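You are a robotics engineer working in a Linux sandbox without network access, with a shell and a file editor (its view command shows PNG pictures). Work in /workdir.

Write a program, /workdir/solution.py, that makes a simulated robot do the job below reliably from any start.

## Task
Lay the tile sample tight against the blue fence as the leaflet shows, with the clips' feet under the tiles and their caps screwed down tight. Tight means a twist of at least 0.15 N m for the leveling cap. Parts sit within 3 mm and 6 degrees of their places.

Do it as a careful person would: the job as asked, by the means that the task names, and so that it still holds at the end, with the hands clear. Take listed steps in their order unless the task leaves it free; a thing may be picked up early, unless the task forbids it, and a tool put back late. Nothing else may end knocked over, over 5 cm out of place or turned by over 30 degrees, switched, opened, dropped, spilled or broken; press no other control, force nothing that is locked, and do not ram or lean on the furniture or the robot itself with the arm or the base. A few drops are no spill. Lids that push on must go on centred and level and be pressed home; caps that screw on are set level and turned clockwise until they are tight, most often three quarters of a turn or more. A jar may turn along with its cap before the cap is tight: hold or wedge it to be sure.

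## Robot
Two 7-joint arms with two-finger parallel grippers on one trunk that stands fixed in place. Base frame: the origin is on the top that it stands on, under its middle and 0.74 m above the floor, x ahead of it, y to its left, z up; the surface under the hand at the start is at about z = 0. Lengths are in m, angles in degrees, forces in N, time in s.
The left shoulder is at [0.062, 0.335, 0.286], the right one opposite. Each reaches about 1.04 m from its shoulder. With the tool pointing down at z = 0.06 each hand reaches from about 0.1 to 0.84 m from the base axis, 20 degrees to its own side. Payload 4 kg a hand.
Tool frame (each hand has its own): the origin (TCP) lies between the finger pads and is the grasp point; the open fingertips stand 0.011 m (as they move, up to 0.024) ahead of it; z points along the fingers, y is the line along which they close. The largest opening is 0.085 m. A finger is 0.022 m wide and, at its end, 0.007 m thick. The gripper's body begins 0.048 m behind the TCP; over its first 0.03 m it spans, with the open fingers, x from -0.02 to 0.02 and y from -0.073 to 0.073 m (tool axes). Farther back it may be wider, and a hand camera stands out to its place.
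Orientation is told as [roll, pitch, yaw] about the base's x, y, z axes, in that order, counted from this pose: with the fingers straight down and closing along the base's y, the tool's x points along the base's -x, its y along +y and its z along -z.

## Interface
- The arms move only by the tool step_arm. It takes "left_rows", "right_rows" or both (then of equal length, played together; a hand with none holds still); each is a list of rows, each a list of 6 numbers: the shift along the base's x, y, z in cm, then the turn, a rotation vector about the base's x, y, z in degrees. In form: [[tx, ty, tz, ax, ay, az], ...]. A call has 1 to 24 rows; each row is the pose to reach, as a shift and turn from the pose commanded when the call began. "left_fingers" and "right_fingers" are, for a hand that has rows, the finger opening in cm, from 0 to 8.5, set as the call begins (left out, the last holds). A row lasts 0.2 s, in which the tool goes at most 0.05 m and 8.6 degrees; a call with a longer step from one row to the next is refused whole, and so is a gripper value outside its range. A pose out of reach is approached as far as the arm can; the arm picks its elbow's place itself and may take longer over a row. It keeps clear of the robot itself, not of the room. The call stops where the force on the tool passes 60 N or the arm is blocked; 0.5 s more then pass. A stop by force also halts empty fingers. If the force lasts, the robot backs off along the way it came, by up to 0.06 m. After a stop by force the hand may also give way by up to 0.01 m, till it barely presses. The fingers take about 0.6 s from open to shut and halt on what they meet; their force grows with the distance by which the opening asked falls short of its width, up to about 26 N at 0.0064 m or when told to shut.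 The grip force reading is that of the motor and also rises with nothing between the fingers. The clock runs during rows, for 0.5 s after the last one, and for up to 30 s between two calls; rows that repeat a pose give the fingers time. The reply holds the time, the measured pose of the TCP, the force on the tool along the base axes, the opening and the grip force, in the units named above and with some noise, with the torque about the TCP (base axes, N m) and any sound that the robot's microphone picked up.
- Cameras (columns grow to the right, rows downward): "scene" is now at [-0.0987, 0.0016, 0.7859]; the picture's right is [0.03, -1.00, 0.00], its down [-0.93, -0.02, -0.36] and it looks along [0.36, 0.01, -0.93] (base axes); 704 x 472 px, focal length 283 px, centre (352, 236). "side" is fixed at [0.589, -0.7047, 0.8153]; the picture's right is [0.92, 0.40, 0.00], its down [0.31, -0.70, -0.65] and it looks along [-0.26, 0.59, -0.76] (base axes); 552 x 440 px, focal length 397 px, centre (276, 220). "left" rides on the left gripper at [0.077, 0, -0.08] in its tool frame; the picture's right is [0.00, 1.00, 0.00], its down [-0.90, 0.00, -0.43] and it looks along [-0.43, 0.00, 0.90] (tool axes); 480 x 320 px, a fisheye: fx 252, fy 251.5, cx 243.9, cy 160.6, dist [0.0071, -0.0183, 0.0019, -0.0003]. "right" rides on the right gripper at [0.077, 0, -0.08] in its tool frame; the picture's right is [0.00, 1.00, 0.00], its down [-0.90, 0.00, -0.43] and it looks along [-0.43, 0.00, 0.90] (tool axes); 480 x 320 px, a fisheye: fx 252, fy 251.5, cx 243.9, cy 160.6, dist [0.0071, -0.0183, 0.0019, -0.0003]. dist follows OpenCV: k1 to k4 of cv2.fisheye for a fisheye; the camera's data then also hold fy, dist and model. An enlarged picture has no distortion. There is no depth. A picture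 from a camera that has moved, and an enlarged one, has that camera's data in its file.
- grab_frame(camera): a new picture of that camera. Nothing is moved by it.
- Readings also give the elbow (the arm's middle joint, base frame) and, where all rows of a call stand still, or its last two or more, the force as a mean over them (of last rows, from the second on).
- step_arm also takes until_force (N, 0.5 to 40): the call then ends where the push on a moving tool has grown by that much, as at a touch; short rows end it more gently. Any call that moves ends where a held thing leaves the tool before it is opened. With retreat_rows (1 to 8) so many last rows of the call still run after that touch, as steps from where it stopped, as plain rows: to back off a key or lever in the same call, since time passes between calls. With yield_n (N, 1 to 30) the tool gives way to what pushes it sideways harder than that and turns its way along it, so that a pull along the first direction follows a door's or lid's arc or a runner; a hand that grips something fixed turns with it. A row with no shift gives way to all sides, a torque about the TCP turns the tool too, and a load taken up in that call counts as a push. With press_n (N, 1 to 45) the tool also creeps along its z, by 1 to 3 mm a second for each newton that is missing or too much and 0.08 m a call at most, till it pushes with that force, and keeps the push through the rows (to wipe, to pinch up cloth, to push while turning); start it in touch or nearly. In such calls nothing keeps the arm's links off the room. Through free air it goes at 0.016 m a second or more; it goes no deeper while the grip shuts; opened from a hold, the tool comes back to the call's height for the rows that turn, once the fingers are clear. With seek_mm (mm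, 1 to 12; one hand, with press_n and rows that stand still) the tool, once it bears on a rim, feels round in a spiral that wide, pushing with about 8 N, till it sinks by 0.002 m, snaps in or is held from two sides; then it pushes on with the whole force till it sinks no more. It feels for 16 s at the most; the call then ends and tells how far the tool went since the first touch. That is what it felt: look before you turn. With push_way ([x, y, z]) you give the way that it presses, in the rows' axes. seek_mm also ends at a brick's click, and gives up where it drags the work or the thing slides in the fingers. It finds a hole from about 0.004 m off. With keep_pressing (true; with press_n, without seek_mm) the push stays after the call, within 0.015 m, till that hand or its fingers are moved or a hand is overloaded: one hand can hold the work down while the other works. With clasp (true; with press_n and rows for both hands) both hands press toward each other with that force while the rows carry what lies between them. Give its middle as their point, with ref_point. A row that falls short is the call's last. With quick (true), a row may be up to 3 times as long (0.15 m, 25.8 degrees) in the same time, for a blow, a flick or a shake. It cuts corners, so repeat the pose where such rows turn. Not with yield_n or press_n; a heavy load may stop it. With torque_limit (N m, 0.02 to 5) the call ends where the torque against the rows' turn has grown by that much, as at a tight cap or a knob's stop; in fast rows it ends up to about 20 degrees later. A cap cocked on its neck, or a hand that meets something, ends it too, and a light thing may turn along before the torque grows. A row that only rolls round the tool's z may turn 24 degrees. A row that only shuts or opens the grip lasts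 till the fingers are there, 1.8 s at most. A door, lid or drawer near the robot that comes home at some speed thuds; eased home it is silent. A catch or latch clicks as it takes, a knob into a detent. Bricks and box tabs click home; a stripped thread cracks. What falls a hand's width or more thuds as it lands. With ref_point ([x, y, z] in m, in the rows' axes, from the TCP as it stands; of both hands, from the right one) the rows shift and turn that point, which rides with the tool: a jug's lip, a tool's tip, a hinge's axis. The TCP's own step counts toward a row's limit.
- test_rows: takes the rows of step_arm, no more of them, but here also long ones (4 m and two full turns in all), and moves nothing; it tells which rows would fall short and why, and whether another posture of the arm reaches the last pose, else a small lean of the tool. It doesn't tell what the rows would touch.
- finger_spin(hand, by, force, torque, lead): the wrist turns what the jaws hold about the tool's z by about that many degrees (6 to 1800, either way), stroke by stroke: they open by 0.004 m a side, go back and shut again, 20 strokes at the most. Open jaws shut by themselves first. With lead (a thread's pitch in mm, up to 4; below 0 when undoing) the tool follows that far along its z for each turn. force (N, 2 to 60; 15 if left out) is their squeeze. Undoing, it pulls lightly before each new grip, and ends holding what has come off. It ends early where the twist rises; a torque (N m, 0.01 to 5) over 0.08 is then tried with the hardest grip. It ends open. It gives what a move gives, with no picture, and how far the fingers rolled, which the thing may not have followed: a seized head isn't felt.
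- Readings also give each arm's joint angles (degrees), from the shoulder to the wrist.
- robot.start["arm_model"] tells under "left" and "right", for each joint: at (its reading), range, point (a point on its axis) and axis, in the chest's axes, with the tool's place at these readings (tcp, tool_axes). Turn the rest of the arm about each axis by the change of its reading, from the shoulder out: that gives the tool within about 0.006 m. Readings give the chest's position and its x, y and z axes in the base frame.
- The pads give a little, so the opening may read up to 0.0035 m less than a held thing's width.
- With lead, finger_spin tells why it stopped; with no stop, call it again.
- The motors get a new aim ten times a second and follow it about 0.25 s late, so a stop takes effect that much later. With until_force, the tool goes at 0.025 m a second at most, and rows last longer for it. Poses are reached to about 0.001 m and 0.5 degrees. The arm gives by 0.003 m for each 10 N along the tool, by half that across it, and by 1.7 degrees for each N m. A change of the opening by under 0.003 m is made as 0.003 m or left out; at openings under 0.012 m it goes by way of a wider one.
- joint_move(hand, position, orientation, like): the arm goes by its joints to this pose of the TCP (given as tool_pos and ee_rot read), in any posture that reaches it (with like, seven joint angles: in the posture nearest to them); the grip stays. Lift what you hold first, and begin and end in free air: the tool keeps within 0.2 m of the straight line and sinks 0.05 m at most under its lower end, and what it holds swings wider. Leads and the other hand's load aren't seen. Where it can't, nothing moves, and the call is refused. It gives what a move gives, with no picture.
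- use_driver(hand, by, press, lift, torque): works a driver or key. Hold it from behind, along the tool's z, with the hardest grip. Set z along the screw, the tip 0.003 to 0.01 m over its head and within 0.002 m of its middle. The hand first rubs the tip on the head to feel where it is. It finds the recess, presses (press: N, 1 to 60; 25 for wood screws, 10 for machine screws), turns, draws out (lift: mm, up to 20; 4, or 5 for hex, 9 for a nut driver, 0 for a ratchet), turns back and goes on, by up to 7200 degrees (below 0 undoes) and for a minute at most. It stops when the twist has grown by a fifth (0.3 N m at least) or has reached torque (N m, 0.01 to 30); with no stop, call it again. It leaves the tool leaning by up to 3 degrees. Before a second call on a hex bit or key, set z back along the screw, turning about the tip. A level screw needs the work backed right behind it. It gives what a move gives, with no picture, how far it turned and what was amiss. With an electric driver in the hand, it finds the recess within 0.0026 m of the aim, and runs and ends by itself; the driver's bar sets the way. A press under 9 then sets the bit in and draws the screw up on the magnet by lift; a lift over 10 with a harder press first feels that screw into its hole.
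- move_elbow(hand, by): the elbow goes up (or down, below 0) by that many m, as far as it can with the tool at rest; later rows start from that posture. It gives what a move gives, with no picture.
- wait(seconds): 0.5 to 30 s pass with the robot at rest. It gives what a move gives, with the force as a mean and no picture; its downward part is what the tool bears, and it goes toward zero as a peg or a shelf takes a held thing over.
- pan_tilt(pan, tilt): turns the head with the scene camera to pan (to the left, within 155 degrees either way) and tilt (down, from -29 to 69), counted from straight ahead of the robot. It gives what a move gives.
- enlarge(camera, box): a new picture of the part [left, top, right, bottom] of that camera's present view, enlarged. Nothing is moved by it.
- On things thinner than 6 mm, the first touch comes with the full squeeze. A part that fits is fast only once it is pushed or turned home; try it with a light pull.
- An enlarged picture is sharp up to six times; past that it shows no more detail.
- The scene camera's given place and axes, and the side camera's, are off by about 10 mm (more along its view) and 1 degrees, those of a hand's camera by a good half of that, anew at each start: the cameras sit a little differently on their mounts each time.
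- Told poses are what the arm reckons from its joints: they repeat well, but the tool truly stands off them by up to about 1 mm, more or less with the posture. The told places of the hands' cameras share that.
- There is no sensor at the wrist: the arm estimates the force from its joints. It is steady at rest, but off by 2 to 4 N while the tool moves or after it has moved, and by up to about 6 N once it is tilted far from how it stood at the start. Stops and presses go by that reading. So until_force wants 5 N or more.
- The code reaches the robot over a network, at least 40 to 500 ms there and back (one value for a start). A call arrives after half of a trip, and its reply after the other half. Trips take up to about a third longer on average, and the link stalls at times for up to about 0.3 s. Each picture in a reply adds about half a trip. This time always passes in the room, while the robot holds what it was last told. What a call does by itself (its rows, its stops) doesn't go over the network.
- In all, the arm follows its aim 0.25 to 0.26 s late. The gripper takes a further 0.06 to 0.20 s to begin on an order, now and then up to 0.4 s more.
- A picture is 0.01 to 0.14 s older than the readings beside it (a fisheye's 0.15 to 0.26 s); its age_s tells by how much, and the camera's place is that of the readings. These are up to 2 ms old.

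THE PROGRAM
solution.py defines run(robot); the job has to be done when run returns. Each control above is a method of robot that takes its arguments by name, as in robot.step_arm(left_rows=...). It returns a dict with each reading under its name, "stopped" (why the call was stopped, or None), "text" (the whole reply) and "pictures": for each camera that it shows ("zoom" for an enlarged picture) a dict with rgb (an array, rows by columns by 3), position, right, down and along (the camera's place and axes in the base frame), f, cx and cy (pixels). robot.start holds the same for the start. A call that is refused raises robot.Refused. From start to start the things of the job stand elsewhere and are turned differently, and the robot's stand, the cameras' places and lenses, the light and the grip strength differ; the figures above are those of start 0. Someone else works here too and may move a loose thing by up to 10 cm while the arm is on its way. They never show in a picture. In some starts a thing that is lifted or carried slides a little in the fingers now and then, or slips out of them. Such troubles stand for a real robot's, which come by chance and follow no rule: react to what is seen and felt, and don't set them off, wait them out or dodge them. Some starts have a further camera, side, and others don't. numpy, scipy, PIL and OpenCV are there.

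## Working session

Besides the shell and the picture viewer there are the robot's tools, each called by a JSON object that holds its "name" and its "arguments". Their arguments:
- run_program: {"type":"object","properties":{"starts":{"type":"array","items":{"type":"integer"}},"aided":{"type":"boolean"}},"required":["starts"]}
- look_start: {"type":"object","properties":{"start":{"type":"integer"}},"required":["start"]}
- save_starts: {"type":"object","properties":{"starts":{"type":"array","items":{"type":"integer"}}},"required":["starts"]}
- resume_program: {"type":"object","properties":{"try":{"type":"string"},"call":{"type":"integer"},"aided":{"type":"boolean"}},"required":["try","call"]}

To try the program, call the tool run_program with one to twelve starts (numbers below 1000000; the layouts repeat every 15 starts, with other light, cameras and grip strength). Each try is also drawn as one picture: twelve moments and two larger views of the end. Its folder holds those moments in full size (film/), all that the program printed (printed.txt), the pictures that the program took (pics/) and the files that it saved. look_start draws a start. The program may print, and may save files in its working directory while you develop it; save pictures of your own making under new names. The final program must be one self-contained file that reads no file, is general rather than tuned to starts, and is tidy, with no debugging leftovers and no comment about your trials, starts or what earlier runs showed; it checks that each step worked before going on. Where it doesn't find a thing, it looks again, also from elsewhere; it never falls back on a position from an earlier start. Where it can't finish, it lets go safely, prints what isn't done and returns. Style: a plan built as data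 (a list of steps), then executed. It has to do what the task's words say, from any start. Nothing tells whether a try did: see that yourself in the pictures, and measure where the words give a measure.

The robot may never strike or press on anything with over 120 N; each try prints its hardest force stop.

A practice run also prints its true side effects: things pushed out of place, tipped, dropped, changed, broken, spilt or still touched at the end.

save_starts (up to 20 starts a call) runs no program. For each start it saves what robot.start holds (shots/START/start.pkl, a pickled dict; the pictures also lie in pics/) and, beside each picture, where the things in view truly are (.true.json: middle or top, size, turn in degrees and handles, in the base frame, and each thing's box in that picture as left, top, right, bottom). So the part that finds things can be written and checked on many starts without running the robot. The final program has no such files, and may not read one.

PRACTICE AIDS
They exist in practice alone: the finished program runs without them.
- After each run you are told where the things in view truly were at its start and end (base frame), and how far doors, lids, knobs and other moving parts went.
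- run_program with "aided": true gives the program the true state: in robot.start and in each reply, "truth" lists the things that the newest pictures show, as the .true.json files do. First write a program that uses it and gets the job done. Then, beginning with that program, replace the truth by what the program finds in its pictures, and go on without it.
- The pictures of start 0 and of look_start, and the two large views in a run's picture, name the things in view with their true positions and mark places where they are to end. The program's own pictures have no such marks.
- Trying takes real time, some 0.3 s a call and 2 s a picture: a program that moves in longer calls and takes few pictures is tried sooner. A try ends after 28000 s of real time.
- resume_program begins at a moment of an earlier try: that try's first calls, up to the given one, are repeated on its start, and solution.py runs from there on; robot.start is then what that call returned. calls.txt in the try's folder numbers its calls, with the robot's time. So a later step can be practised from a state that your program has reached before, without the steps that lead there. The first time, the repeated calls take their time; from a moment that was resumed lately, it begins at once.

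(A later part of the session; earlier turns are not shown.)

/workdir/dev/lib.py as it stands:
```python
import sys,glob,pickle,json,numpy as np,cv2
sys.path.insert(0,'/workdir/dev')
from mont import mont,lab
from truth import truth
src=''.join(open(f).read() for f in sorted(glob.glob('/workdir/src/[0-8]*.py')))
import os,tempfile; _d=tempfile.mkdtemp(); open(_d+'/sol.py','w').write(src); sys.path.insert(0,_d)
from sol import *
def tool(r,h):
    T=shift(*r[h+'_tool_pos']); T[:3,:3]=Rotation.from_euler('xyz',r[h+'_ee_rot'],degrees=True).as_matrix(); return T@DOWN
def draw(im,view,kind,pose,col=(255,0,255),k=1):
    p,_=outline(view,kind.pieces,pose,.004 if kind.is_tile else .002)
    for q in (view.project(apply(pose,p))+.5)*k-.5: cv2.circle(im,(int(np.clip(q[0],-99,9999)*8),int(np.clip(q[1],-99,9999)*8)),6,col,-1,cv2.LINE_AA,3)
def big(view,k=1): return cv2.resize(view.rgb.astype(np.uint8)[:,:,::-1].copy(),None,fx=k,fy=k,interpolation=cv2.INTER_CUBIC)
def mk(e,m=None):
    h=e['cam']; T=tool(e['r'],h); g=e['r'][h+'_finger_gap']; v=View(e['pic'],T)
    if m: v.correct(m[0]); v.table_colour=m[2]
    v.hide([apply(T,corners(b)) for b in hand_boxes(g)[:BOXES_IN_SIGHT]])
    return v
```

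```bash
cd /workdir && cat src/70_job.py src/80_run.py; cat dev/wrap.py
```

```text
# -------------------------------------------------------------------------------------- the job

OVERSHOOT = (0.002, 0.003)  # how far a push aims past a tile's place, along x and y
SEATED = 0.001              # a tile counts as tight against its neighbours within this
TOLERANCE = 0.0025
NEARLY_DOWN = TILE_TOP + 0.003      # caps are run down to here before any is tightened
TIGHT = 0.21                # N m, with a margin for what the arm can feel


class Job(Handler):
    """The steps of the job. Each of them may be tried again after a setback."""

    def survey(self):
        for pan in (0, 25, -25):
            with contextlib.suppress(Setback):
                self.overview(pan)
                break
        else:
            raise Trouble("the board is not to be found")
        for arm in self.arms:
            if arm.board is None:
                self.calibrate(arm)
        self.note_parts(self.overview(pan), apply(self.board, BOARD_MIDDLE), 0.7)

    # Tiles

    def tiles(self):
        return [place for place in self.laid if place.kind.is_tile]

    def misfit(self, place):
        """How far a laid part's farthest corner is out from its place, along x and along y."""
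        ends = corners(place.kind.bounds)[:, :2] * place.kind.is_tile
        pose = self.laid[place]
        straight_on = pose @ turn(z=wrap(heading(pose), 180) - heading(pose))
        ends = np.c_[ends, np.zeros(len(ends))]
        return (apply(straight_on, ends) - apply(place.pose, ends))[:, :2].max(0)

    def lay_tile(self, place):
        if place not in self.laid:
            arm, landing = self.fetch(place)
            self.carry(arm, landing)
            if not self.obstacles(arm).can_descend(landing @ arm.load.grip, arm.gap):
                raise Askew(f"the {place.kind.name} has slid too far in the hand")
            if self.set_down(arm, landing, 0.014) > 0.004:
                raise Setback(f"the {place.kind.name} came to rest on something")
            arm.release(letting_go(place.kind))
            self.laid[place] = inv(arm.board) @ landing
            arm.rise()
        else:
            self.inspect_tiles([place])
        self.seat([place])

    def push(self, place, axis):
        """Pushes a laid tile toward the back fence (axis 0) or the side fence (axis 1)."""
        now, gap = self.laid[place], PUSHING_GAPS[axis]
        edge = now[:3, 3].copy()
        edge[axis] = apply(now, corners(place.kind.bounds))[:, axis].max() + STAND_OFF
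        distance = edge[axis] - place.pose[axis, 3] - place.kind.size[axis] / 2 + OVERSHOOT[axis]
        options = [(drawback, arm, arm.board @ flat(*edge, 90 * axis) @ pose)
                   for arm in self.arms for pose, drawback in pushing_poses(gap)]
        obstacles = functools.cache(lambda arm: self.obstacles(arm, [place]))
        for arm, pose in self.by_ease(options):
            way = -arm.board[:3, axis]
            if all(obstacles(arm).can_descend(shift(*way * d) @ pose, gap) for d in (0, distance - OVERSHOOT[axis])):
                self.shove(arm, pose, gap, way, distance)
                self.laid[place] = placed(turn(z=heading(now) - wrap(heading(now), 180)),
                                          np.where(np.arange(3) == axis, place.pose[:3, 3], now[:3, 3]))
                return
        raise Setback(f"no hand can push the {place.kind.name}")

    def inspect_tiles(self, places):
        middle = np.mean([self.laid[place][:3, 3] for place in places], axis=0)
        height = 0.10 if len(places) == 1 else 0.15
        for attempt in range(3):
            arm = self.view_point(apply(self.board, middle), height + 0.03 * attempt,
                                  yaws=heading(self.board) + np.array([0, 180]))
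            view = arm.picture()
            self.hide_laid(view, arm, [CLIP, CAP])
            places = [place for place in places if not self.measure(place, view, arm)]
            if not places:
                return
        raise Setback(f"the {places[0].kind.name} doesn't show where it was laid")

    def seat(self, places):
        """Pushes tiles into the fence's corner till they lie tight. Their poses must be up to date."""
        for attempt in range(4):
            limit = SEATED + 0.0003 * attempt
            last_row = [tile for tile in self.tiles() if tile.x == max(t.x for t in self.tiles())]
            out = [place for place in places if self.misfit(place)[0] > limit]
            pushes = [(tile, 0) for tile in last_row if tile in out or any(p not in last_row for p in out)]
            for row in sorted({place.x for place in places if self.misfit(place)[1] > limit}):
                pushes.append((max((tile for tile in self.tiles() if tile.x == row), key=lambda t: t.y), 1))
            if not pushes:
                return
            for tile, axis in pushes:
                self.push(tile, axis)
            self.inspect_tiles(places)
        if any(self.misfit(place).max() > TOLERANCE for place in places):
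            raise Setback("the tiles don't come to lie tight against the fence")

    def true_up(self):
        self.inspect_tiles(self.tiles())
        self.seat(self.tiles())

    # Clips

    def set_clip(self, place):
        arm, landing = self.fetch(place)
        self.carry(arm, landing)
        for offset in (0, 0.0009, -0.0009, 0.0018, -0.0018):
            pose = shift(*arm.board[:3, 1] * offset) @ landing
            if self.set_down(arm, pose, 0.007 if offset else 0.016) < (RIB_TOP - BED_TOP) / 2:
                break
            arm.bear([0, 0, 0.004], 0.004)
        else:
            raise Setback("the clip's foot doesn't drop into its channel")
        arm.bear([0, 0, 0.0005])
        grip = inv(pose) @ arm.aim
        arm.release(letting_go(CLIP))       # so that it stands flat
        self.laid[place] = shift(CLIP_RUN) @ place.pose
        for _ in range(3):
            arm.fingers(0)
            arm.bear(arm.board[:3, 0] * (0.0004 - self.misfit(place)[0]), 0.003, until_force=15)
            arm.fingers(letting_go(CLIP))
            arm.rise()
            self.laid[place] = place.pose
            view = arm.close_view(Part(CLIP, arm.board @ place.pose))
            if not self.measure(place, view, arm, HALF_CLIP, np.diag([0.008, 0.002, 0, 0, 0, 2])):
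                raise Trouble("the clip doesn't stand in its channel")
            if self.misfit(place)[0] < 0.002:
                return
            tool = placed(pose, apply(arm.board, self.laid[place][:3, 3])) @ grip
            arm.settle(shift(z=0.032) @ tool)
            arm.lower(0.032)
        raise Trouble("the clip's foot doesn't go under the tile")

    # Caps

    def put_on_cap(self, place):
        if place not in self.laid:
            self.start_cap(place)
        arm, grip = self.reach_cap(place)
        for _ in range(10):
            arm.fingers(0)
            stopped = self.screw(arm, place, STROKE, 22.0, torque_limit=0.35)
            arm.fingers(letting_go(CAP))
            if stopped or self.laid[place][2, 3] < NEARLY_DOWN:
                return arm.rise()
            self.wind_back(arm, place, grip)
        raise Setback("the cap doesn't go down its stem")

    def start_cap(self, place):
        """Sets a cap level on its stem and gives it a first turn."""
        clip = Place(CLIP, place.x, place.y, BED_TOP)
        arm, landing = self.fetch(place)
        for _ in range(3):
            view = self.carry(arm, landing, aside=0.03)
            if not self.measure(clip, view, arm, STEM, ON_A_LEVEL[:2] / 5):
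                raise Setback("the clip's stem doesn't show")
            landing = placed(landing, [*apply(arm.board, self.laid[clip][:3, 3])[:2], THREAD_START])
            arm.glide(raised(landing @ arm.load.grip, CRUISE, arm.gap, arm.load))
            if self.set_down(arm, landing, BED_TOP + CLIP.size[2] + 0.004 - THREAD_START) < 0.005:
                break
            arm.rise()
        else:
            raise Setback("the cap doesn't go over the stem")
        self.laid[place], arm.load = inv(arm.board) @ landing, None
        self.screw(arm, place, STROKE, 22.0)
        arm.fingers(letting_go(CAP))
        arm.rise()

    def reach_cap(self, place):
        """Brings open fingers round a cap on its stem, wound up for a stroke. Returns the arm and its grip."""
        options = []
        for arm in self.arms:
            poses = [arm.board @ self.laid[place] @ grip_pose(CAP, yaw, 0) for yaw in range(0, 360, 10)]
            options += [(strain, arm, pose) for pose, strain in zip(poses, stroke_strain(arm.side, poses))]
        arm, pose = next((o for o in self.by_ease(options) if self.can_screw(o[0], place, o[1])), (None, None))
        if arm is None:
            raise Trouble("no hand can turn the cap")
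        grip = inv(arm.board @ self.laid[place]) @ pose
        self.travel(arm, raised(pose, CRUISE, letting_go(CAP)), letting_go(CAP))
        view = arm.close_view(Part(CAP, arm.board @ self.laid[place]))
        if not self.measure(place, view, arm, CAP, np.diag([0.003, 0.003, 0.0007, 0, 0, 0])[:3]):
            raise Setback("the cap doesn't show on its stem")
        clearance = CAP.size[2] - CAP.collar + 0.005
        arm.settle(shift(z=clearance) @ arm.board @ self.laid[place] @ grip)
        if arm.lower(clearance) > 0.004:
            raise Setback("the fingers came down on the cap")
        return arm, grip

    def screw(self, arm, place, angle, step, **limit):
        """Turns a gripped cap clockwise, following its thread. True if the limit ends the turn."""
        axis, top = apply(arm.board, self.laid[place][:3, 3]), arm.pose[2, 3]
        sink = (PITCH + 0.001) * angle / 360
        stopped = arm.play(circling(arm.aim, axis, -angle, step, sink), arm.aim, **limit)
        height = max(TILE_TOP, self.laid[place][2, 3] - np.clip(top - arm.pose[2, 3], 0, PITCH * angle / 360))
        self.laid[place] = placed(self.laid[place], [*self.laid[place][:2, 3], height])
        return stopped

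    def wind_back(self, arm, place, grip):
        """Turns the open hand back round a cap, to where a stroke begins."""
        home = arm.board @ self.laid[place] @ grip
        turned = (heading(home) - heading(arm.pose)) % 360
        path = circling(home, apply(arm.board, self.laid[place][:3, 3]), -turned)
        arm.follow(path[::-1] + [home])

    def tighten(self, place):
        """Turns a cap till the twist that goes as the fingers open shows it to be tight."""
        self.true_up()
        arm, grip = self.reach_cap(place)
        for _ in range(16):
            turned = (heading(arm.board @ self.laid[place] @ grip) - heading(arm.pose) + 10) % 360 - 10
            if turned > STROKE - 30:
                self.wind_back(arm, place, grip)
                turned = 0
            arm.fingers(0)
            self.screw(arm, place, min(77.0, STROKE - turned), 3.3, torque_limit=TIGHT)
            twist = arm.twist
            arm.fingers(letting_go(CAP))
            if twist - arm.twist >= TIGHT:
                self.laid[place] = placed(self.laid[place], [*self.laid[place][:2, 3], TILE_TOP])
                return arm.rise()
        raise Setback("the cap doesn't get tight")

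    def finish(self):
        self.true_up()
        for arm in self.arms:
            self.park(arm)

    # Setbacks

    def recover(self, place):
        """Leaves both hands empty and off the work."""
        for arm in self.arms:
            if arm.load and arm.gap < arm.load.kind.width - 0.006:
                arm.load = None
            if arm.load:
                arm.rise()
                self.put_aside(arm, place)
            elif not arm.parked:
                arm.aim = arm.pose
                arm.fingers(min(0.085, arm.gap + 0.01))
                arm.rise()


@dataclass
class Step:
    text: str
    action: object
    place: Place = None


ROWS, JOINTS, CHANNELS = (0.025, 0.077, 0.129), (0.051, 0.103), (0.0625, 0.1875)
CAPS = [Place(CAP, x, y, TILE_TOP) for x in JOINTS for y in CHANNELS]
PLAN = [
    Step("look over the table", Job.survey),
    *(Step("lay a green tile against the fence", Job.lay_tile, Place(GREEN, ROWS[0], y, RIB_TOP)) for y in CHANNELS),
    *(Step("slide a clip under the first row", Job.set_clip, Place(CLIP, JOINTS[0], y, BED_TOP)) for y in CHANNELS),
    Step("lay the cream tile", Job.lay_tile, Place(CREAM, ROWS[1], 0.125, RIB_TOP)),
    *(Step("slide a clip under the cream tile", Job.set_clip, Place(CLIP, JOINTS[1], y, BED_TOP)) for y in CHANNELS),
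    *(Step("lay a green tile in the last row", Job.lay_tile, Place(GREEN, ROWS[2], y, RIB_TOP)) for y in CHANNELS),
    *(Step("put on a cap and run it down", Job.put_on_cap, place) for place in CAPS),
    *(Step("screw a cap tight", Job.tighten, place) for place in CAPS),
    Step("check the sample and clear the hands", Job.finish),
]


def carry_out(job, step, tries=5):
    """Does a step, trying again after each setback."""
    for _ in range(tries):
        try:
            return step.action(job, *[step.place] * (step.place is not None))
        except Setback as setback:
            print(f"{step.text}: {setback}")
            job.recover(step.place)
    raise Trouble("it went wrong too often")


def run(robot):
    job = Job(robot)
    for number, step in enumerate(PLAN):
        try:
            carry_out(job, step)
        except (Trouble, Setback, robot.Refused) as trouble:
            print(f"Could not {step.text}: {trouble}.")
            print("Not done: " + "; ".join(left.text for left in PLAN[number:]) + ".")
            return
    print("The sample is laid and its caps are tight.")


# ======================= development wrapper =======================
import pickle, copyreg, traceback, time, io
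RESUME = None
STOP_AT = None
_KN = {'short green floor tile': 'green tile', 'long cream floor tile': 'cream tile', 'leveling clip': 'clip', 'leveling cap': 'cap'}
def _kind(i): return (*KINDS, STEM, HALF_CLIP)[i]
copyreg.pickle(Kind, lambda k: (_kind, ([x is k for x in (*KINDS, STEM, HALF_CLIP)].index(True),)))
class _Log:
    views = []; fits = []; truth = None; f = None; calls = 0; t = 0
def _where():
    return '>'.join(f.name for f in traceback.extract_stack() if f.name not in ('run', 'call', '_where', '<module>', 'carry_out', 'play', '<lambda>', 'main', '_fit', '<genexpr>', '_init') and 'solution' in f.filename)
def _tr(*a):
    _Log.f.write(' '.join(str(x) for x in a) + '\n'); _Log.f.flush()
class Spy:
    def __init__(s, robot): s.robot = robot; s.start = robot.start; s.Refused = robot.Refused
    def __getattr__(s, name):
        def call(**kw):
            try: r = getattr(s.robot, name)(**kw)
            except s.Refused as e:
                _tr('REFUSED', name, _where(), e); raise
            _Log.calls += 1; _Log.t = r.get('time_s', _Log.t)
            if r.get('truth'): _Log.truth = r['truth']
            h = 'left' if 'left_rows' in kw or kw.get('hand') == 'left' else 'right'
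            o = {k: v for k, v in kw.items() if not k.endswith('_rows')}
            if name == 'test_rows':
                if 'every row' not in r['text']: _tr(_Log.calls, name, h, _where(), r['text'][:300].replace('\n', ' '))
            elif h + '_tool_pos' in r and name != 'pan_tilt':
                _tr(_Log.calls, f'{_Log.t:.0f}s', h[0].upper(), _where(), len(kw.get(h + '_rows', [])), o or '', r[h + '_tool_pos'], r[h + '_ee_rot'], 'F', r[h + '_force'], 'Tz', r[h + '_torque'][2], 'g', r[h + '_finger_gap'], 'q', np.round(r[h + '_joint angles']).astype(int).tolist(), r['stopped'] or '', [l for l in r['text'].split('\n') if 'sound' in l.lower() or 'thud' in l or 'click' in l or 'crack' in l] or '')
            else: _tr(_Log.calls, name, _where(), o)
            return r
        return call
_init0 = View.__init__
def _init(self, picture, *a):
    _init0(self, picture, *a); self.call = _Log.calls
    if picture is not getattr(_Log, 'lens', None) and not any(picture is x for x in _Log.lenses):
        _Log.views.append(dict(call=_Log.calls, where=_where(), view=self, truth=_Log.truth, png=cv2.imencode('.png', picture['rgb'])[1]))
View.__init__ = _init
_fit0 = fit
def fit(views, kind, pose, *a, **k):
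    r = _fit0(views, kind, pose, *a, **k); w = _where()
    if 'find_parts' not in w or r.good:
        _Log.fits.append((views[0].call, (*KINDS, STEM, HALF_CLIP).index(kind), pose, r.pose, r.agreement, r.in_sight, a, k))
    if 'find_parts' not in w:
        m = apply(r.pose, kind.middle); e = ''
        T = [t for t in (_Log.truth or []) if _KN.get(t['name']) == kind.name]
        if T:
            t = min(T, key=lambda t: np.linalg.norm(t['centre'] - m)); e = f"err {np.round((m - t['centre']) * 1000, 1).tolist()} yaw {wrap(heading(r.pose) - t['yaw'] - 90, 180):.1f} tilt {lean(r.pose):.1f}/{t['tilt']}"
        _tr('    fit', kind.name, f'agree {r.agreement:.2f} sight {r.in_sight:.2f} moved', np.round((m - apply(pose, kind.middle)) * 1000, 1).tolist(), np.round(turn_vector(r.pose @ inv(pose)), 1).tolist(), e)
    return r
def _flush():
    for e in _Log.views:
        if not isinstance(e['view'], dict):
            v = e['view']; e['view'] = {k: x for k, x in v.__dict__.items() if k not in ('rgb', 'maps', 'clear')}; e['clear'] = cv2.imencode('.png', v.clear.astype(np.uint8))[1]
    pickle.dump((_Log.views, _Log.fits), open('log.pkl', 'wb'))
class _P(pickle.Pickler):
    def persistent_id(s, o):
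        if isinstance(o, Spy): return 'robot'
        if isinstance(o, Kind): return str((*KINDS, STEM, HALF_CLIP).index(o))
        if isinstance(o, type) and o.__name__ in globals() and globals()[o.__name__] is o and o.__module__ == Kind.__module__: return 'class ' + o.__name__
_carry0 = carry_out
def carry_out(job, step, *a, **k):
    n = PLAN_ALL.index(step) if step in PLAN_ALL else -1
    n = next(i for i, s in enumerate(PLAN_ALL) if s is step)
    if n == STOP_AT: raise Trouble('stop')
    with open(f'state_{n}.pkl', 'wb') as f: _P(f).dump((_Log.calls, dict(job.__dict__, laid=[((p.kind, p.x, p.y, p.z), v) for p, v in job.laid.items()])))
    _tr(f'===== step {n} {step.text} call {_Log.calls} t {_Log.t:.0f} real {time.time() - _Log.t0:.0f}')
    try: return _carry0(job, step, *a, **k)
    finally:
        _tr('   laid', [(p.kind.name[:2], np.round(((v - p.pose)[:3, 3]) * 1000, 1).tolist(), round(wrap(heading(v), p.kind.period), 1)) for p, v in job.laid.items()][-(13 if n > 9 else 2):], 'loose', [(p.kind.name[:2], np.round(p.pose[:2, 3], 3).tolist()) for p in job.loose])
        if n == 0: _tr('   boards', [(np.round(a.board[:2, 3], 4).tolist(), round(heading(a.board), 2), np.round(a.mount[:3, 3], 4).tolist(), np.round(turn_vector(a.mount), 2).tolist(), a.table_colour.tolist()) for a in job.arms if a.board is not None])
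_print = print
def print(*a):
    _print(f'[{_Log.calls}]', *a); _tr('PRINT', *a)
PLAN_ALL = PLAN
_run0 = run
_job0 = Job.__init__
def run(robot):
    global PLAN
    _Log.f = open('trace.txt', 'w'); _Log.t0 = time.time(); spy = Spy(robot); _Log.lenses = list(robot.start.get('pictures', {}).values())
    if RESUME:
        class U(pickle.Unpickler):
            def persistent_load(s, i): return spy if i == 'robot' else globals()[i[6:]] if i.startswith('class') else (*KINDS, STEM, HALF_CLIP)[int(i)]
        _Log.calls, d = U(open(f'/workdir/runs/{RESUME[0]}/state_{RESUME[1]}.pkl', 'rb')).load()
        d['laid'] = {Place(*k): v for k, v in d['laid']}; _Log.lenses += [a.lens for a in d['arms']]
        Job.__init__ = lambda job, r: job.__dict__.update(d); PLAN = PLAN_ALL[RESUME[1]:]
    try: _run0(spy)
    except Exception: print(traceback.format_exc())
    finally:
        _flush(); _print('calls', _Log.calls, 'sim', _Log.t, 'real', round(time.time() - _Log.t0))
```

View /workdir/start0/pics/000_scene.png

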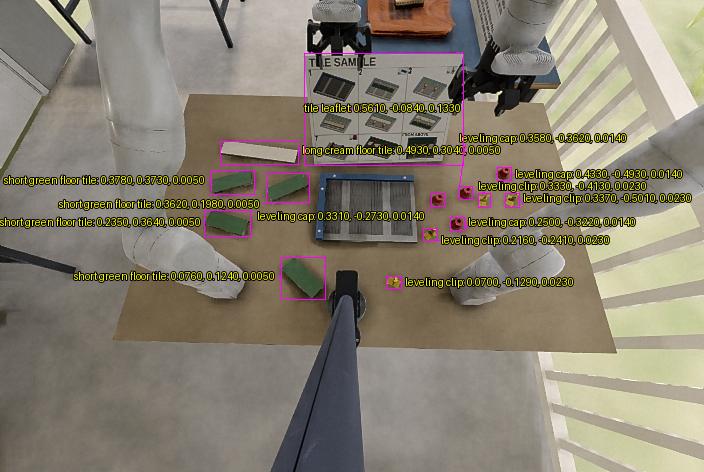

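```bash
cd /workdir && cat dev/exp2.py; cat dev/tr.py; cat dev/sub.py; cat dev/show.py; ls runs; ls runs/024_start0
```

```text
def _report(job, tag):
    job.inspect_tiles(job.tiles())
    T=[t for t in _Log.truth if 'clip' in t['name']]; C=[t for t in _Log.truth if 'cap' in t['name']]
    print(tag, 'misfit', [np.round(job.misfit(p)*1000,1).tolist() for p in job.tiles()], 'clips', [t['yaw'] for t in T], 'caps',[t['yaw'] for t in C])
def _shove(self, arm, pose, gap, way, distance):
    self.travel(arm, shift(z=0.012) @ pose, gap)
    arm.lower(arm.pose[2, 3] - pose[2, 3])
    arm.bear(way * (distance - way @ (arm.pose - pose)[:3, 3]), 0.002)
    print('   F', arm.robot.wait(seconds=0.5)[arm.side+'_force'])
    arm.bear(way * -0.012, 0.005)
def _exp(self, place):
    global OVERSHOOT
    for a in self.arms: a.note(self.robot.start); a.aim=a.pose; a.parked=a.side=='right'
    for p in CAPS: self.laid[p]=p.pose
    Job.shove=_shove
    _report(self,'start')
    for o in (0.003,0.005,0.007):
        OVERSHOOT=(o,.003)
        for t in self.tiles()[3:]: self.push(t,0)
        _report(self,o)
    raise Trouble('end')
PLAN_ALL[14].action=_exp
import sys,re,glob
run=glob.glob(f'/workdir/runs/{int(sys.argv[1]):03d}_*')[0]
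a,b=int(sys.argv[2]),int(sys.argv[3]); pat=sys.argv[4] if len(sys.argv)>4 else ''
cur=0
for l in open(run+'/trace.txt'):
    m=re.match(r'(\d+) ',l)
    if m: cur=int(m[1])
    if a<=cur<=b and re.search(pat,l) and 'laid [' not in l and 'enlarge' not in l and 'grab_frame' not in l:
        l=re.sub(r'(\w+>)+(\w+>\w+) ',r'\2 ',l); l=l.replace("'",'').replace(', ',',').replace('right_','').replace('left_','')
        l=l if ' fit ' in l else re.sub(r'\[(-?0\.\d+),(-?0\.\d+),(-?0\.\d+)\] \[',lambda m:'[%.1f,%.1f,%.1f] ['%tuple(1000*float(x) for x in m.groups()),l,count=1)
        if '-q' not in sys.argv: l=re.sub(r' q \[.*?\]','',l)
        print(re.sub(r'stopped in row (\d+) \(\w+ hand\): (.{30}).*',r'STOP\1 \2',l.rstrip())[:190])
def sub(p,*pairs):
    p='/workdir/'+p
    s=open(p).read()
    for a,b in pairs:
        assert s.count(a)==1,(p,a,s.count(a))
        s=s.replace(a,b)
    open(p,'w').write(s)
def between(p,a,b,new):
    p='/workdir/'+p
    s=open(p).read(); assert s.count(a)==1,(a,s.count(a)); i=s.index(a); j=s.index(b,i) if b else len(s)
    open(p,'w').write(s[:i]+new+s[j:])
from lib import *
def load(run):
    run=glob.glob(f'/workdir/runs/{int(run):03d}_*')[0] if str(run).isdigit() else run
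    V,F=pickle.load(open(run+'/log.pkl','rb')); out={}
    for e in V:
        v=View.__new__(View); v.__dict__.update(e['view']); v.rgb=cv2.imdecode(e['png'],1).astype(np.float32); v.clear=cv2.imdecode(e['clear'],0).astype(np.float32); v.maps={}
        v.where=e['where']; v.truth=e['truth']; v.fits=[f for f in F if f[0]==e['call']]; out[e['call']]=v
    return out
KS=(*KINDS, STEM, HALF_CLIP)
def render(v,k=1,init=True):
    im=big(v,k); m=cv2.resize(v.clear,None,fx=k,fy=k)<.5; im[m]=(im[m]*.6+[40,0,0]).astype(np.uint8)
    for f in v.fits:
        if init: draw(im,v,KS[f[1]],f[2],(255,255,0),k)
        draw(im,v,KS[f[1]],f[3],k=k)
    return im
if __name__=='__main__':
    V=load(sys.argv[1])
    if len(sys.argv)<3:
        print([(c,v.where.split('>')[-3:-1]) for c,v in V.items()]); sys.exit()
    sel=eval(sys.argv[2]) if sys.argv[2][0] in '[r(' else [c for c,v in V.items() if sys.argv[2] in v.where]
    mont([lab(render(V[c]),c) for c in sel if c in V],'v/a.png',int(sys.argv[3]) if len(sys.argv)>3 else 3,int(sys.argv[4]) if len(sys.argv)>4 else None)
002_start0
003_start0
004_start0
005_start0
006_start0
007_start0
008_start0
009_start0
010_start0
011_start0
012_start0
013_start0
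014_start0
015_start0
016_start0
017_start0
018_start0
019_start0
020_start0
021_start0
022_start0
023_start0
024_start0
calls.txt
film
film.png
log.pkl
pics
printed.txt
solution.py
state_14.pkl
trace.txt
```

```bash
cd /workdir && cat dev/exp1.py; python3 dev/tr.py 023_start0 481 700 | cut -c1-200 | head -150
```

```text
def _report(job, tag):
    job.inspect_tiles(job.tiles())
    T=[t for t in _Log.truth if 'clip' in t['name']]
    print(tag, 'misfit', [np.round(job.misfit(p)*1000,1).tolist() for p in job.tiles()], 'clips', [(t['centre'],t['yaw']) for t in T])
def _turn_to(self, place, goal, coarse):
    arm, grip = self.reach_cap(place); log=[]
    for _ in range(24):
        turned = (heading(arm.board @ self.laid[place] @ grip) - heading(arm.pose) + 10) % 360 - 10
        if turned > STROKE - 30:
            self.wind_back(arm, place, grip); turned = 0
        arm.fingers(0); h=heading(arm.pose); s=False
        if coarse: s=self.screw(arm, place, min(60.0, STROKE - turned), 2.5, torque_limit=0.15)
        if s or not coarse: self.screw(arm, place, 3, 1.5)
        twist = arm.twist
        arm.fingers(letting_go(CAP)); drop=twist-arm.twist
        log.append((round(wrap(h-heading(arm.pose)),1), s, round(drop,2)))
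        if drop>=goal: break
    print('   ', log); arm.rise()
def _exp(self, place):
    self.true_up(); _report(self,'start')
    for p in CAPS:
        _turn_to(self,p,0.11,True); _report(self,'snug')
    self.seat(self.tiles()); _report(self,'seated')
    for p in CAPS:
        _turn_to(self,p,0.21,False); _report(self,'tight')
    self.seat(self.tiles()); _report(self,'seated')
    raise Trouble('end')
PLAN_ALL[14].action=_expTraceback (most recent call last):
  File "/workdir/dev/tr.py", line 2, in <module>
    run=glob.glob(f'/workdir/runs/{int(sys.argv[1]):03d}_*')[0]
                                   ~~~^^^^^^^^^^^^^
ValueError: invalid literal for int() with base 10: '023_start0'
```

```bash
cd /workdir && cat runs/023_start0/printed.txt | cut -c1-900; cat runs/024_start0/printed.txt | cut -c1-400
```

```text
[501] start misfit [[-0.0, 0.2], [-0.6, -0.4], [0.2, -0.2], [0.8, -0.1], [0.7, -0.5]] clips [([0.337, 0.013, 0.035], -90.0), ([0.284, 0.012, 0.035], -90.0), ([0.284, -0.113, 0.035], -90.0), ([0.337, -0.113, 0.035], -90.0)]
[531]     [(np.float64(60.1), False, 0.06), (np.float64(59.7), False, -0.01), (np.float64(60.0), False, -0.03), (np.float64(50.6), False, 0.01), (np.float64(60.1), False, 0.0), (np.float64(31.7), True, 0.1), (np.float64(4.1), True, 0.14)]
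[535] snug misfit [[0.1, 0.3], [-0.1, -0.5], [0.7, -0.4], [1.9, -0.2], [1.2, -0.5]] clips [([0.337, 0.012, 0.036], -93.0), ([0.284, 0.012, 0.035], -90.0), ([0.284, -0.113, 0.035], -90.0), ([0.337, -0.113, 0.035], -90.0)]
[545]     [(np.float64(60.0), False, 0.14)]
[549] snug misfit [[0.3, -0.2], [-0.1, -0.8], [1.1, -0.9], [2.5, -0.4], [1.5, -0.8]] clips [([0.336, 0.012, 0.036], -93.0), ([0.283, 0.012, 0.035], -90.0), ([0.284, -0.113, 0.035], -90.0), ([0.337, -0.113, 0.035], -91.0)]
[580]     [(np.float64(60.2), False, 0.04), (np.float64(32.4), True, 0.03), (np.float64(60.1), False, 0.02), (np.float64(59.9), False, 0.0), (np.float64(30.4), True, -0.01), (np.float64(61.9), True, 0.09), (np.float64(12.9), True, 0.2)]
[584] snug misfit [[0.3, 0.3], [0.1, -0.3], [0.8, -0.3], [3.1, 0.1], [1.8, -0.2]] clips [([0.337, 0.013, 0.036], -93.0), ([0.283, 0.013, 0.036], -94.0), ([0.284, -0.113, 0.035], -90.0), ([0.337, -0.113, 0.035], -91.0)]
[597]     [(np.float64(23.7), True, 0.01), (np.float64(59.9), False, 0.11)]
[601] snug misfit [[-0.1, -0.2], [-0.2, -0.8], [0.5, -0.7], [2.8, -0.4], [1.9, -0.9]] clips [([0.337, 0.013, 0.036], -93.0), ([0.283, 0.012, 0.036], -93.0), ([0.284, -0.113, 0.035], -91.0), ([0.337, -0.113, 0.035], -90.0)]
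[641] seated misfit [[0.0, 0.0], [-0.1, -0.7], [0.5, -0.5], [2.1, -0.2], [0.9, -0.6]] clips [([0.337, 0.013, 0.036], -93.0), ([0.283, 0.012, 0.036], -93.0), ([0.284, -0.113, 0.035], -90.0), ([0.337, -0.113, 0.035], -90.0)]
[649]     [(np.float64(2.9), False, 0.29)]
[654] tight misfit [[-0.0, 0.0], [-0.1, -0.5], [0.5, -0.5], [2.4, -0.4], [1.2, -0.8]] clips [([0.337, 0.013, 0.036], -93.0), ([0.283, 0.013, 0.036], -93.0), ([0.284, -0.113, 0.035], -90.0), ([0.337, -0.113, 0.035], -90.0)]
[731]     [(np.float64(2.9), False, 0.05), (np.float64(3.1), False, 0.03), (np.float64(2.9), False, 0.01), (np.float64(3.1), False, 0.03), (np.float64(2.8), False, 0.0), (np.float64(3.0), False, 0.02), (np.float64(3.1), False, 0.03), (np.float64(3.3), False, 0.05), (np.float64(2.8), False, 0.04), (np.float64(3.1), False, 0.02), (np.float64(3.0), False, 0.02), (np.float64(3.1), False, 0.03), (np.float64(3.1), False, 0.04), (np.float64(3.0), False, 0.07), (np.float64(2.6), False, 0.01), (np.float64(3.1), False, 0.0), (np.float64(3.1), False, 0.03), (np.float64(3.0), False, 0.03), (np.float64(3.1), False, 0.06), (np.float64(2.8), False, 0.04), (np.float64(3.3), False, 0.04), (np.float64(2.8), False, 0.05), (np.float64(3.1), False, -0.01), (np.float64(2.8), False, 0.01)]
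[735] tight misfit [[0.0, 0.2], [0.1, -0.3], [0.4, -0.4], [2.5, -0.0], [1.5, -0.3]] clips [([0.337, 0.013, 0.036], -93.0), ([0.283, 0.013, 0.036], -93.0), ([0.284, -0.113, 0.035], -90.0), ([0.337, -0.113, 0.035], -90.0)]
[743]     [(np.float64(3.0), False, 0.32)]
[747] tight misfit [[0.2, 0.1], [-0.1, -0.5], [0.6, -0.2], [2.8, -0.1], [1.5, -0.4]] clips [([0.337, 0.012, 0.036], -93.0), ([0.283, 0.012, 0.036], -93.0), ([0.284, -0.113, 0.035], -90.0), ([0.337, -0.113, 0.035], -90.0)]
[824]     [(np.float64(2.8), False, 0.16), (np.float64(3.1), False, 0.03), (np.float64(2.9), False, 0.01), (np.float64(3.0), False, 0.02), (np.float64(2.8), False, 0.0), (np.float64(3.2), False, 0.02), (np.float64(2.9), False, 0.05), (np.float64(3.2), False, 0.01), (np.float64(3.1), False, 0.02), (np.float64(2.7), False, 0.01), (np.float64(3.2), False, 0.03), (np.float64(3.0), False, 0.0), (np.float64(2.9), False, 0.02), (np.float64(2.8), False, 0.09), (np.float64(3.0), False, 0.02), (np.float64(3.2), False, -0.05), (np.float64(2.9), False, 0.03), (np.float64(3.0), False, 0.04), (np.float64(3.1), False, -0.05), (np.float64(2.8), False, 0.05), (np.float64(3.5), False, 0.02), (np.float64(2.6), False, 0.09), (np.float64(3.1), False, -0.01), (np.float64(3.2), False, 0.01)]
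[828] tight misfit [[0.2, 0.1], [-0.1, -0.5], [0.7, -0.3], [2.6, -0.2], [1.9, -0.5]] clips [([0.337, 0.012, 0.036], -92.0), ([0.283, 0.012, 0.036], -93.0), ([0.284, -0.113, 0.035], -91.0), ([0.337, -0.113, 0.035], -90.0)]
[868] seated misfit [[-0.2, 0.4], [-0.2, -0.2], [0.5, -0.3], [1.9, -0.1], [0.9, -0.4]] clips [([0.337, 0.012, 0.036], -92.0), ([0.284, 0.012, 0.036], -93.0), ([0.284, -0.113, 0.035], -90.0), ([0.337, -0.113, 0.035], -90.0)]
[868] Could not screw a cap tight: end.
[868] Not done: screw a cap tight; screw a cap tight; screw a cap tight; screw a cap tight; check the sample and clear the hands.
calls 868 sim 1341.0 real 813
[484] start misfit [[0.1, -0.0], [-0.0, -0.6], [0.6, -0.5], [2.2, -0.3], [1.1, -0.7]] clips [-92.0, -93.0, -90.0, -90.0] caps [131.0, -42.0, -129.0, -64.0]
[489]    F [-9.9, 0.0, -0.3]
[495]    F [-7.9, -1.9, 0.0]
[499] 0.003 misfit [[-0.1, 0.2], [-0.1, -0.3], [0.3, -0.2], [1.9, 0.2], [0.9, -0.4]] clips [-92.0, -93.0, -90.0, -90.0] caps [131.0, -42.0, -129.0, -64.0]
[504]    F [-14.9, 0.6, -0.6]
[510]    F [-11.7, -1.5, 2.8]
[514] 0.005 misfit [[0.0, 0.1], [0.0, -0.4], [0.4, -0.3], [1.9, -0.1], [1.2, -0.4]] clips [-92.0, -92.0, -90.0, -90.0] caps [132.0, -42.0, -129.0, -64.0]
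[519]    F [-17.3, 0.1, 1.2]
[525]    F [-13.8, -1.1, 0.2]
[529] 0.007 misfit [[-0.0, 0.1], [-0.4, -0.5], [0.2, -0.3], [1.2, 0.1], [0.8, -0.3]] clips [-92.0, -92.0, -90.0, -90.0] caps [132.0, -42.0, -129.0, -64.0]
[529] Could not screw a cap tight: end.
[529] Not done: screw a cap tight; screw a cap tight; screw a cap tight; screw a cap tight; check the sample and clear the hands.
calls 529 sim 1403.5 real 85
```

```bash
cd /workdir && python3 dev/tr.py 23 481 560 | cut -c1-200 | head -100
```

```text
482 835s L route>mend_posture 0 {hand: left,by: 0.2} [283.2,-113.2,95.1] [0.1,0.1,5.2] F [-1.0,0.0,-0.3] Tz -0.03 g 0.0368
484 837s L travel>follow 4 {fingers: 7.0} [340.1,-50.4,150.1] [-0.3,0.0,0.0] F [-3.2,-0.8,0.0] Tz -0.2 g 0.07
    fit green tile agree 0.98 sight 0.86 moved [-1.2,-0.4,0.0] [0.0,0.0,0.8] err [-0.7,-0.6,0.5] yaw 0.7 tilt 0.0/0
    fit green tile agree 1.00 sight 0.86 moved [0.0,-0.1,0.0] [0.0,0.0,0.3] err [0.2,-0.2,0.5] yaw 0.4 tilt 0.0/0
    fit cream tile agree 0.76 sight 0.67 moved [0.1,-0.5,0.0] [0.0,0.0,0.1] err [-0.6,0.1,0.5] yaw 0.2 tilt 0.0/0
    fit green tile agree 1.00 sight 0.87 moved [-1.7,-0.2,0.0] [0.0,0.0,-0.0] err [0.3,-0.7,0.5] yaw 0.0 tilt 0.0/0
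    fit green tile agree 1.00 sight 0.84 moved [-2.8,0.2,0.0] [0.0,0.0,-0.6] err [0.4,-0.1,0.5] yaw 0.3 tilt 0.0/0
487 840s L travel>follow 9 {fingers: 7.0} [214.5,12.9,46.5] [-0.2,0.0,0.0] F [-2.1,-1.2,0.6] Tz 0.16 g 0.07
488 841s L lower>bear 3 {until_force: 6.0} [214.4,12.6,35.2] [-0.2,0.0,0.0] F [-3.7,-2.3,0.5] Tz 0.27 g 0.07
489 842s L shove>bear 3 {until_force: 20} [222.3,12.8,34.5] [-0.2,0.2,-0.1] F [-7.3,-2.5,-0.5] Tz 0.04 g 0.07
490 843s L shove>bear 1  [219.5,12.3,34.3] [-0.2,-0.1,0.0] F [0.1,-2.0,0.2] Tz 0.02 g 0.07
492 847s L travel>follow 13 {fingers: 7.0} [212.6,-111.8,46.6] [0.1,0.1,0.1] F [-2.8,0.2,-0.2] Tz 0.05 g 0.07
493 848s L lower>bear 3 {until_force: 6.0} [212.9,-111.9,34.9] [0.1,0.1,0.1] F [-2.2,-0.1,1.6] Tz 0.11 g 0.07
494 850s L shove>bear 4 {until_force: 20} [222.6,-112.2,35.2] [0.1,0.2,0.0] F [-5.3,-1.3,-0.3] Tz -0.09 g 0.07
495 850s L shove>bear 1  [220.4,-111.9,34.9] [0.1,0.1,0.1] F [-0.7,-0.7,-0.9] Tz -0.05 g 0.07
497 853s L travel>follow 9 {fingers: 7.0} [341.2,-50.3,150.4] [0.0,0.1,0.1] F [-2.3,-0.4,-0.1] Tz -0.12 g 0.07
    fit green tile agree 0.93 sight 0.86 moved [0.3,-0.1,0.0] [0.0,0.0,-0.4] err [-0.4,-0.7,0.5] yaw 0.3 tilt 0.0/0
    fit green tile agree 0.98 sight 0.86 moved [0.3,-0.1,0.0] [0.0,0.0,-0.5] err [0.5,-0.3,0.5] yaw -0.1 tilt 0.0/0
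    fit cream tile agree 1.00 sight 0.66 moved [0.2,0.0,0.0] [0.0,0.0,-0.1] err [-0.4,0.1,0.5] yaw 0.1 tilt 0.0/0
    fit green tile agree 1.00 sight 0.87 moved [-0.8,0.1,0.0] [0.0,0.0,-0.1] err [-0.1,-0.6,0.5] yaw -0.0 tilt 0.0/0
    fit green tile agree 1.00 sight 0.86 moved [-0.8,-0.0,0.0] [0.0,0.0,-0.1] err [0.1,-0.1,0.5] yaw -0.0 tilt 0.0/0
500 855s L travel>follow 2 {fingers: 7.0} [340.9,-50.4,150.1] [0.1,0.1,0.1] F [-2.2,-0.4,-0.1] Tz -0.13 g 0.07
    fit green tile agree 0.98 sight 0.86 moved [0.5,0.3,0.0] [0.0,0.0,-0.6] err [0.1,-0.4,0.5] yaw -0.2 tilt 0.0/0
    fit green tile agree 0.98 sight 0.86 moved [0.0,0.3,0.0] [0.0,0.0,0.2] err [0.5,0.0,0.5] yaw 0.1 tilt 0.0/0
    fit cream tile agree 1.00 sight 0.66 moved [0.1,0.1,0.0] [0.0,0.0,-0.0] err [-0.3,0.3,0.5] yaw 0.1 tilt 0.0/0
    fit green tile agree 1.00 sight 0.87 moved [0.0,0.1,0.0] [0.0,0.0,0.1] err [-0.0,-0.5,0.5] yaw 0.1 tilt 0.0/0
    fit green tile agree 1.00 sight 0.84 moved [0.1,0.1,0.0] [0.0,0.0,0.0] err [0.3,0.0,0.5] yaw 0.0 tilt 0.0/0
PRINT start misfit [[-0.0,0.2],[-0.6,-0.4],[0.2,-0.2],[0.8,-0.1],[0.7,-0.5]] clips [([0.337,0.013,0.035],-90.0),([0.284,0.012,0.035],-90.0),([0.284,-0.113,0.035],-90.0),([0.337,-0.113,0.035]
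503 861s L travel>follow 24 {fingers: 3.73} [338.5,-8.3,112.7] [-0.1,-0.1,167.4] F [0.0,-1.0,-0.8] Tz -0.01 g 0.0368
504 864s L travel>follow 13 {fingers: 3.73} [336.9,12.7,94.9] [0.1,-0.1,-109.9] F [-3.4,-2.1,1.5] Tz 0.0 g 0.0368
    fit cap agree 0.97 sight 1.00 moved [0.1,0.2,-0.5] [0.0,0.0,0.0] err [0.2,-0.2,0.3] yaw 49.1 tilt 0.0/0
506 865s L glide>follow 2  [337.0,12.8,83.8] [0.0,-0.1,-110.0] F [-2.9,1.5,-0.6] Tz 0.08 g 0.0368
507 867s L lower>bear 6 {until_force: 6.0} [337.3,12.8,61.0] [0.0,-0.1,-110.0] F [-3.5,0.1,1.2] Tz 0.1 g 0.0368
508 868s L _turn_to>fingers 1 {fingers: 0} [336.9,12.7,61.5] [0.1,-0.1,-110.0] F [-3.1,-0.2,1.2] Tz 0.06 g 0.0256
509 875s L _turn_to>screw 24 {torque_limit: 0.15} [336.6,12.4,61.2] [0.0,0.0,-169.8] F [-3.3,-0.2,1.4] Tz 0.13 g 0.0256
510 876s L _turn_to>fingers 1 {fingers: 3.73} [336.6,12.4,61.1] [0.0,0.0,-170.1] F [-2.2,0.0,-0.2] Tz 0.07 g 0.0368
511 878s L _turn_to>fingers 1 {fingers: 0} [336.6,12.4,61.2] [0.1,0.0,-170.1] F [-2.2,-0.1,0.0] Tz 0.09 g 0.026
512 884s L _turn_to>screw 24 {torque_limit: 0.15} [336.4,12.3,60.5] [-0.3,-0.1,130.2] F [-1.1,1.2,4.1] Tz 0.13 g 0.026
513 885s L _turn_to>fingers 1 {fingers: 3.73} [336.5,12.2,59.4] [-0.3,-0.1,130.2] F [-0.4,0.0,2.0] Tz 0.14 g 0.0368
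514 887s L _turn_to>fingers 1 {fingers: 0} [336.7,12.3,60.6] [-0.3,-0.1,130.2] F [-0.1,-0.2,2.4] Tz 0.07 g 0.026
515 892s L _turn_to>screw 24 {torque_limit: 0.15} [336.8,12.4,59.9] [-0.2,-0.3,70.2] F [-1.0,-1.2,4.1] Tz 0.02 g 0.026
516 893s L _turn_to>fingers 1 {fingers: 3.73} [336.8,12.9,59.2] [-0.2,-0.3,70.2] F [-1.0,-1.2,0.2] Tz 0.05 g 0.0372
517 894s L _turn_to>fingers 1 {fingers: 0} [336.9,12.9,59.4] [-0.2,-0.3,70.2] F [-0.8,-1.2,0.3] Tz 0.06 g 0.026
518 902s L _turn_to>screw 21 {torque_limit: 0.15} [337.3,12.6,59.1] [0.0,-0.2,20.1] F [-2.8,0.1,-1.3] Tz 0.06 g 0.026
519 903s L _turn_to>fingers 1 {fingers: 3.73} [337.3,12.6,59.0] [0.0,-0.2,19.6] F [-2.5,0.5,-1.3] Tz 0.05 g 0.0372
520 907s L wind_back>follow 13  [336.8,12.6,59.8] [0.0,0.1,-109.7] F [-0.7,1.4,-0.9] Tz -0.03 g 0.0372
521 908s L _turn_to>fingers 1 {fingers: 0} [337.0,13.0,60.0] [0.0,0.0,-109.7] F [-0.8,1.1,-1.1] Tz -0.02 g 0.0265
522 915s L _turn_to>screw 24 {torque_limit: 0.15} [337.0,12.5,59.9] [0.2,0.2,-169.8] F [-3.6,-0.4,1.8] Tz -0.03 g 0.0265
523 916s L _turn_to>fingers 1 {fingers: 3.73} [337.0,12.7,58.6] [0.2,0.2,-169.8] F [-2.2,0.0,-0.5] Tz -0.03 g 0.0377
524 918s L _turn_to>fingers 1 {fingers: 0} [337.0,12.7,58.7] [0.2,0.2,-169.8] F [-2.3,0.0,-0.2] Tz -0.04 g 0.0265
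525 921s L _turn_to>screw 24 {torque_limit: 0.15} [336.6,12.6,58.8] [0.0,0.2,161.2] F [-1.9,0.4,-0.9] Tz -0.3 g 0.026 STOP13 the torque grew by the amount 
526 922s L _turn_to>screw 2  [336.6,12.6,58.7] [0.0,0.3,158.6] F [-2.8,0.6,-0.9] Tz -0.02 g 0.026
527 924s L _turn_to>fingers 1 {fingers: 3.73} [336.6,12.6,58.7] [0.0,0.3,158.5] F [-2.8,0.5,-0.9] Tz -0.12 g 0.0368
528 925s L _turn_to>fingers 1 {fingers: 0} [336.6,12.6,58.7] [0.0,0.3,158.5] F [-2.7,0.5,-0.8] Tz -0.1 g 0.026
529 926s L _turn_to>screw 24 {torque_limit: 0.15} [336.6,12.6,58.7] [0.0,0.3,157.1] F [-2.8,-1.0,-1.0] Tz -0.26 g 0.026 STOP2 the torque grew by the amount 
530 927s L _turn_to>screw 2  [336.6,12.6,58.7] [0.0,0.3,155.0] F [-2.6,-0.8,-1.3] Tz 0.04 g 0.026
531 928s L _turn_to>fingers 1 {fingers: 3.73} [336.6,12.5,58.7] [0.0,0.3,154.4] F [-3.3,-0.4,-1.4] Tz -0.1 g 0.0368
PRINT     [(np.float64(60.1),False,0.06),(np.float64(59.7),False,-0.01),(np.float64(60.0),False,-0.03),(np.float64(50.6),False,0.01),(np.float64(60.1),False,0.0),(np.float64(31.7),True,0.1),
532 929s L glide>follow 3  [336.4,12.6,95.2] [0.0,0.3,154.9] F [-1.8,0.1,0.3] Tz -0.06 g 0.0368
534 931s L travel>follow 5 {fingers: 7.0} [280.7,-50.6,150.2] [0.2,0.2,-180.0] F [-2.5,1.7,-0.9] Tz -0.04 g 0.07
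    fit green tile agree 1.00 sight 0.86 moved [-0.3,-0.2,0.0] [0.0,0.0,0.4] err [-0.2,-0.7,0.5] yaw 0.2 tilt 0.0/0
    fit green tile agree 1.00 sight 0.86 moved [-0.4,0.2,0.0] [0.0,0.0,0.1] err [0.1,0.2,0.5] yaw 0.2 tilt 0.0/0
    fit cream tile agree 1.00 sight 0.67 moved [-0.3,0.1,0.0] [0.0,0.0,0.1] err [0.4,0.4,0.5] yaw 0.2 tilt 0.0/0
    fit green tile agree 0.97 sight 0.84 moved [-1.0,0.2,0.0] [0.0,0.0,0.2] err [0.0,-0.3,0.5] yaw 0.3 tilt 0.0/0
    fit green tile agree 1.00 sight 0.86 moved [-0.5,-0.0,0.0] [0.0,0.0,0.1] err [-0.2,-0.0,0.5] yaw 0.1 tilt 0.0/0
PRINT snug misfit [[0.1,0.3],[-0.1,-0.5],[0.7,-0.4],[1.9,-0.2],[1.2,-0.5]] clips [([0.337,0.012,0.036],-93.0),([0.284,0.012,0.035],-90.0),([0.284,-0.113,0.035],-90.0),([0.337,-0.113,0.035],-
536 933s L route>mend_posture 0 {hand: left,by: 0.2} [280.8,-50.4,149.8] [0.2,0.1,180.0] F [-2.7,0.3,-1.0] Tz -0.03 g 0.07
538 936s L travel>follow 10 {fingers: 3.73} [337.3,-112.4,94.3] [-0.4,0.0,-120.2] F [-4.8,1.6,1.6] Tz 0.09 g 0.0368
    fit cap agree 0.96 sight 1.00 moved [-0.8,-0.7,-0.4] [0.0,0.0,0.0] err [-0.2,-0.2,-0.4] yaw -42.9 tilt 0.0/0
540 937s L glide>follow 2  [337.4,-112.7,83.7] [-0.3,0.0,-119.8] F [-1.3,2.7,4.0] Tz 0.23 g 0.0368
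541 938s L glide>follow 2  [336.8,-113.4,83.3] [0.4,-0.2,-119.8] F [-1.8,1.0,2.0] Tz 0.05 g 0.0368
542 940s L lower>bear 6 {until_force: 6.0} [337.2,-113.3,60.2] [0.3,-0.2,-119.8] F [-0.5,-0.4,1.7] Tz 0.15 g 0.0368
543 941s L _turn_to>fingers 1 {fingers: 0} [336.1,-113.4,60.4] [0.3,-0.2,-119.8] F [0.3,-0.8,1.7] Tz 0.07 g 0.026
544 948s L _turn_to>screw 24 {torque_limit: 0.15} [336.3,-113.1,60.0] [0.1,-0.4,-179.9] F [-4.3,-0.9,-1.0] Tz 0.16 g 0.026
545 949s L _turn_to>fingers 1 {fingers: 3.73} [336.6,-113.3,60.2] [0.1,0.1,-179.8] F [-2.3,-1.4,-0.9] Tz 0.02 g 0.0372
PRINT     [(np.float64(60.0),False,0.14)]
546 950s L glide>follow 3  [336.2,-113.5,95.1] [0.1,0.1,-179.9] F [-3.2,-3.0,-0.9] Tz -0.24 g 0.0372
548 952s L travel>follow 4 {fingers: 7.0} [280.1,-49.4,149.6] [0.1,0.1,-179.8] F [-0.5,-0.4,-1.7] Tz -0.03 g 0.0704
    fit green tile agree 1.00 sight 0.86 moved [-0.3,0.5,0.0] [0.0,0.0,-0.0] err [-0.5,-0.1,0.5] yaw 0.2 tilt 0.0/0
    fit green tile agree 1.00 sight 0.86 moved [0.0,0.3,0.0] [0.0,0.0,0.0] err [0.2,0.5,0.5] yaw 0.2 tilt 0.0/0
    fit cream tile agree 1.00 sight 0.67 moved [-0.1,0.5,0.0] [0.0,0.0,0.1] err [0.2,1.0,0.5] yaw 0.3 tilt 0.0/0
    fit green tile agree 1.00 sight 0.86 moved [-0.5,0.2,0.0] [0.0,0.0,0.1] err [-0.5,-0.1,0.5] yaw 0.3 tilt 0.0/0
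    fit green tile agree 1.00 sight 0.86 moved [-0.3,0.3,0.0] [0.0,0.0,-0.0] err [-0.5,0.3,0.5] yaw 0.1 tilt 0.0/0
PRINT snug misfit [[0.3,-0.2],[-0.1,-0.8],[1.1,-0.9],[2.5,-0.4],[1.5,-0.8]] clips [([0.336,0.012,0.036],-93.0),([0.283,0.012,0.035],-90.0),([0.284,-0.113,0.035],-90.0),([0.337,-0.113,0.035],
551 955s L travel>follow 10 {fingers: 3.73} [283.8,12.2,94.7] [0.1,-0.3,-120.2] F [-2.4,-0.4,1.9] Tz -0.06 g 0.0372
    fit cap agree 0.92 sight 1.00 moved [-0.5,-0.6,-0.2] [0.0,0.0,0.0] err [0.1,0.1,-0.2] yaw 40.1 tilt 0.0/0
553 956s L glide>follow 2  [283.2,12.5,83.0] [-0.1,0.1,-119.7] F [-2.8,0.7,-0.8] Tz 0.01 g 0.0372
554 958s L lower>bear 6 {until_force: 6.0} [282.9,11.8,60.7] [-0.1,0.1,-119.7] F [-1.8,0.4,0.8] Tz 0.1 g 0.0372
555 959s L _turn_to>fingers 1 {fingers: 0} [282.9,11.9,60.8] [-0.1,0.1,-119.7] F [-1.7,0.4,1.0] Tz 0.1 g 0.0267
556 965s L _turn_to>screw 24 {torque_limit: 0.15} [282.8,12.0,60.5] [-0.1,-0.3,-179.9] F [-6.8,-1.8,-0.6] Tz -0.04 g 0.0267
557 966s L _turn_to>fingers 1 {fingers: 3.73} [282.8,12.0,60.5] [-0.1,-0.3,-179.9] F [-4.6,-1.5,-1.2] Tz -0.08 g 0.0368
558 967s L _turn_to>fingers 1 {fingers: 0} [282.8,12.1,60.5] [-0.1,-0.3,-179.9] F [-4.6,-1.4,-1.1] Tz -0.08 g 0.0267
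559 970s L _turn_to>screw 24 {torque_limit: 0.15} [282.8,12.0,60.4] [-0.1,-0.3,150.4] F [-2.5,-0.8,0.9] Tz 0.11 g 0.0267 STOP13 the torque grew by the amount 
560 972s L _turn_to>screw 2  [282.7,12.6,60.4] [-0.2,-0.3,147.6] F [-2.7,-0.8,0.3] Tz 0.11 g 0.0267
```

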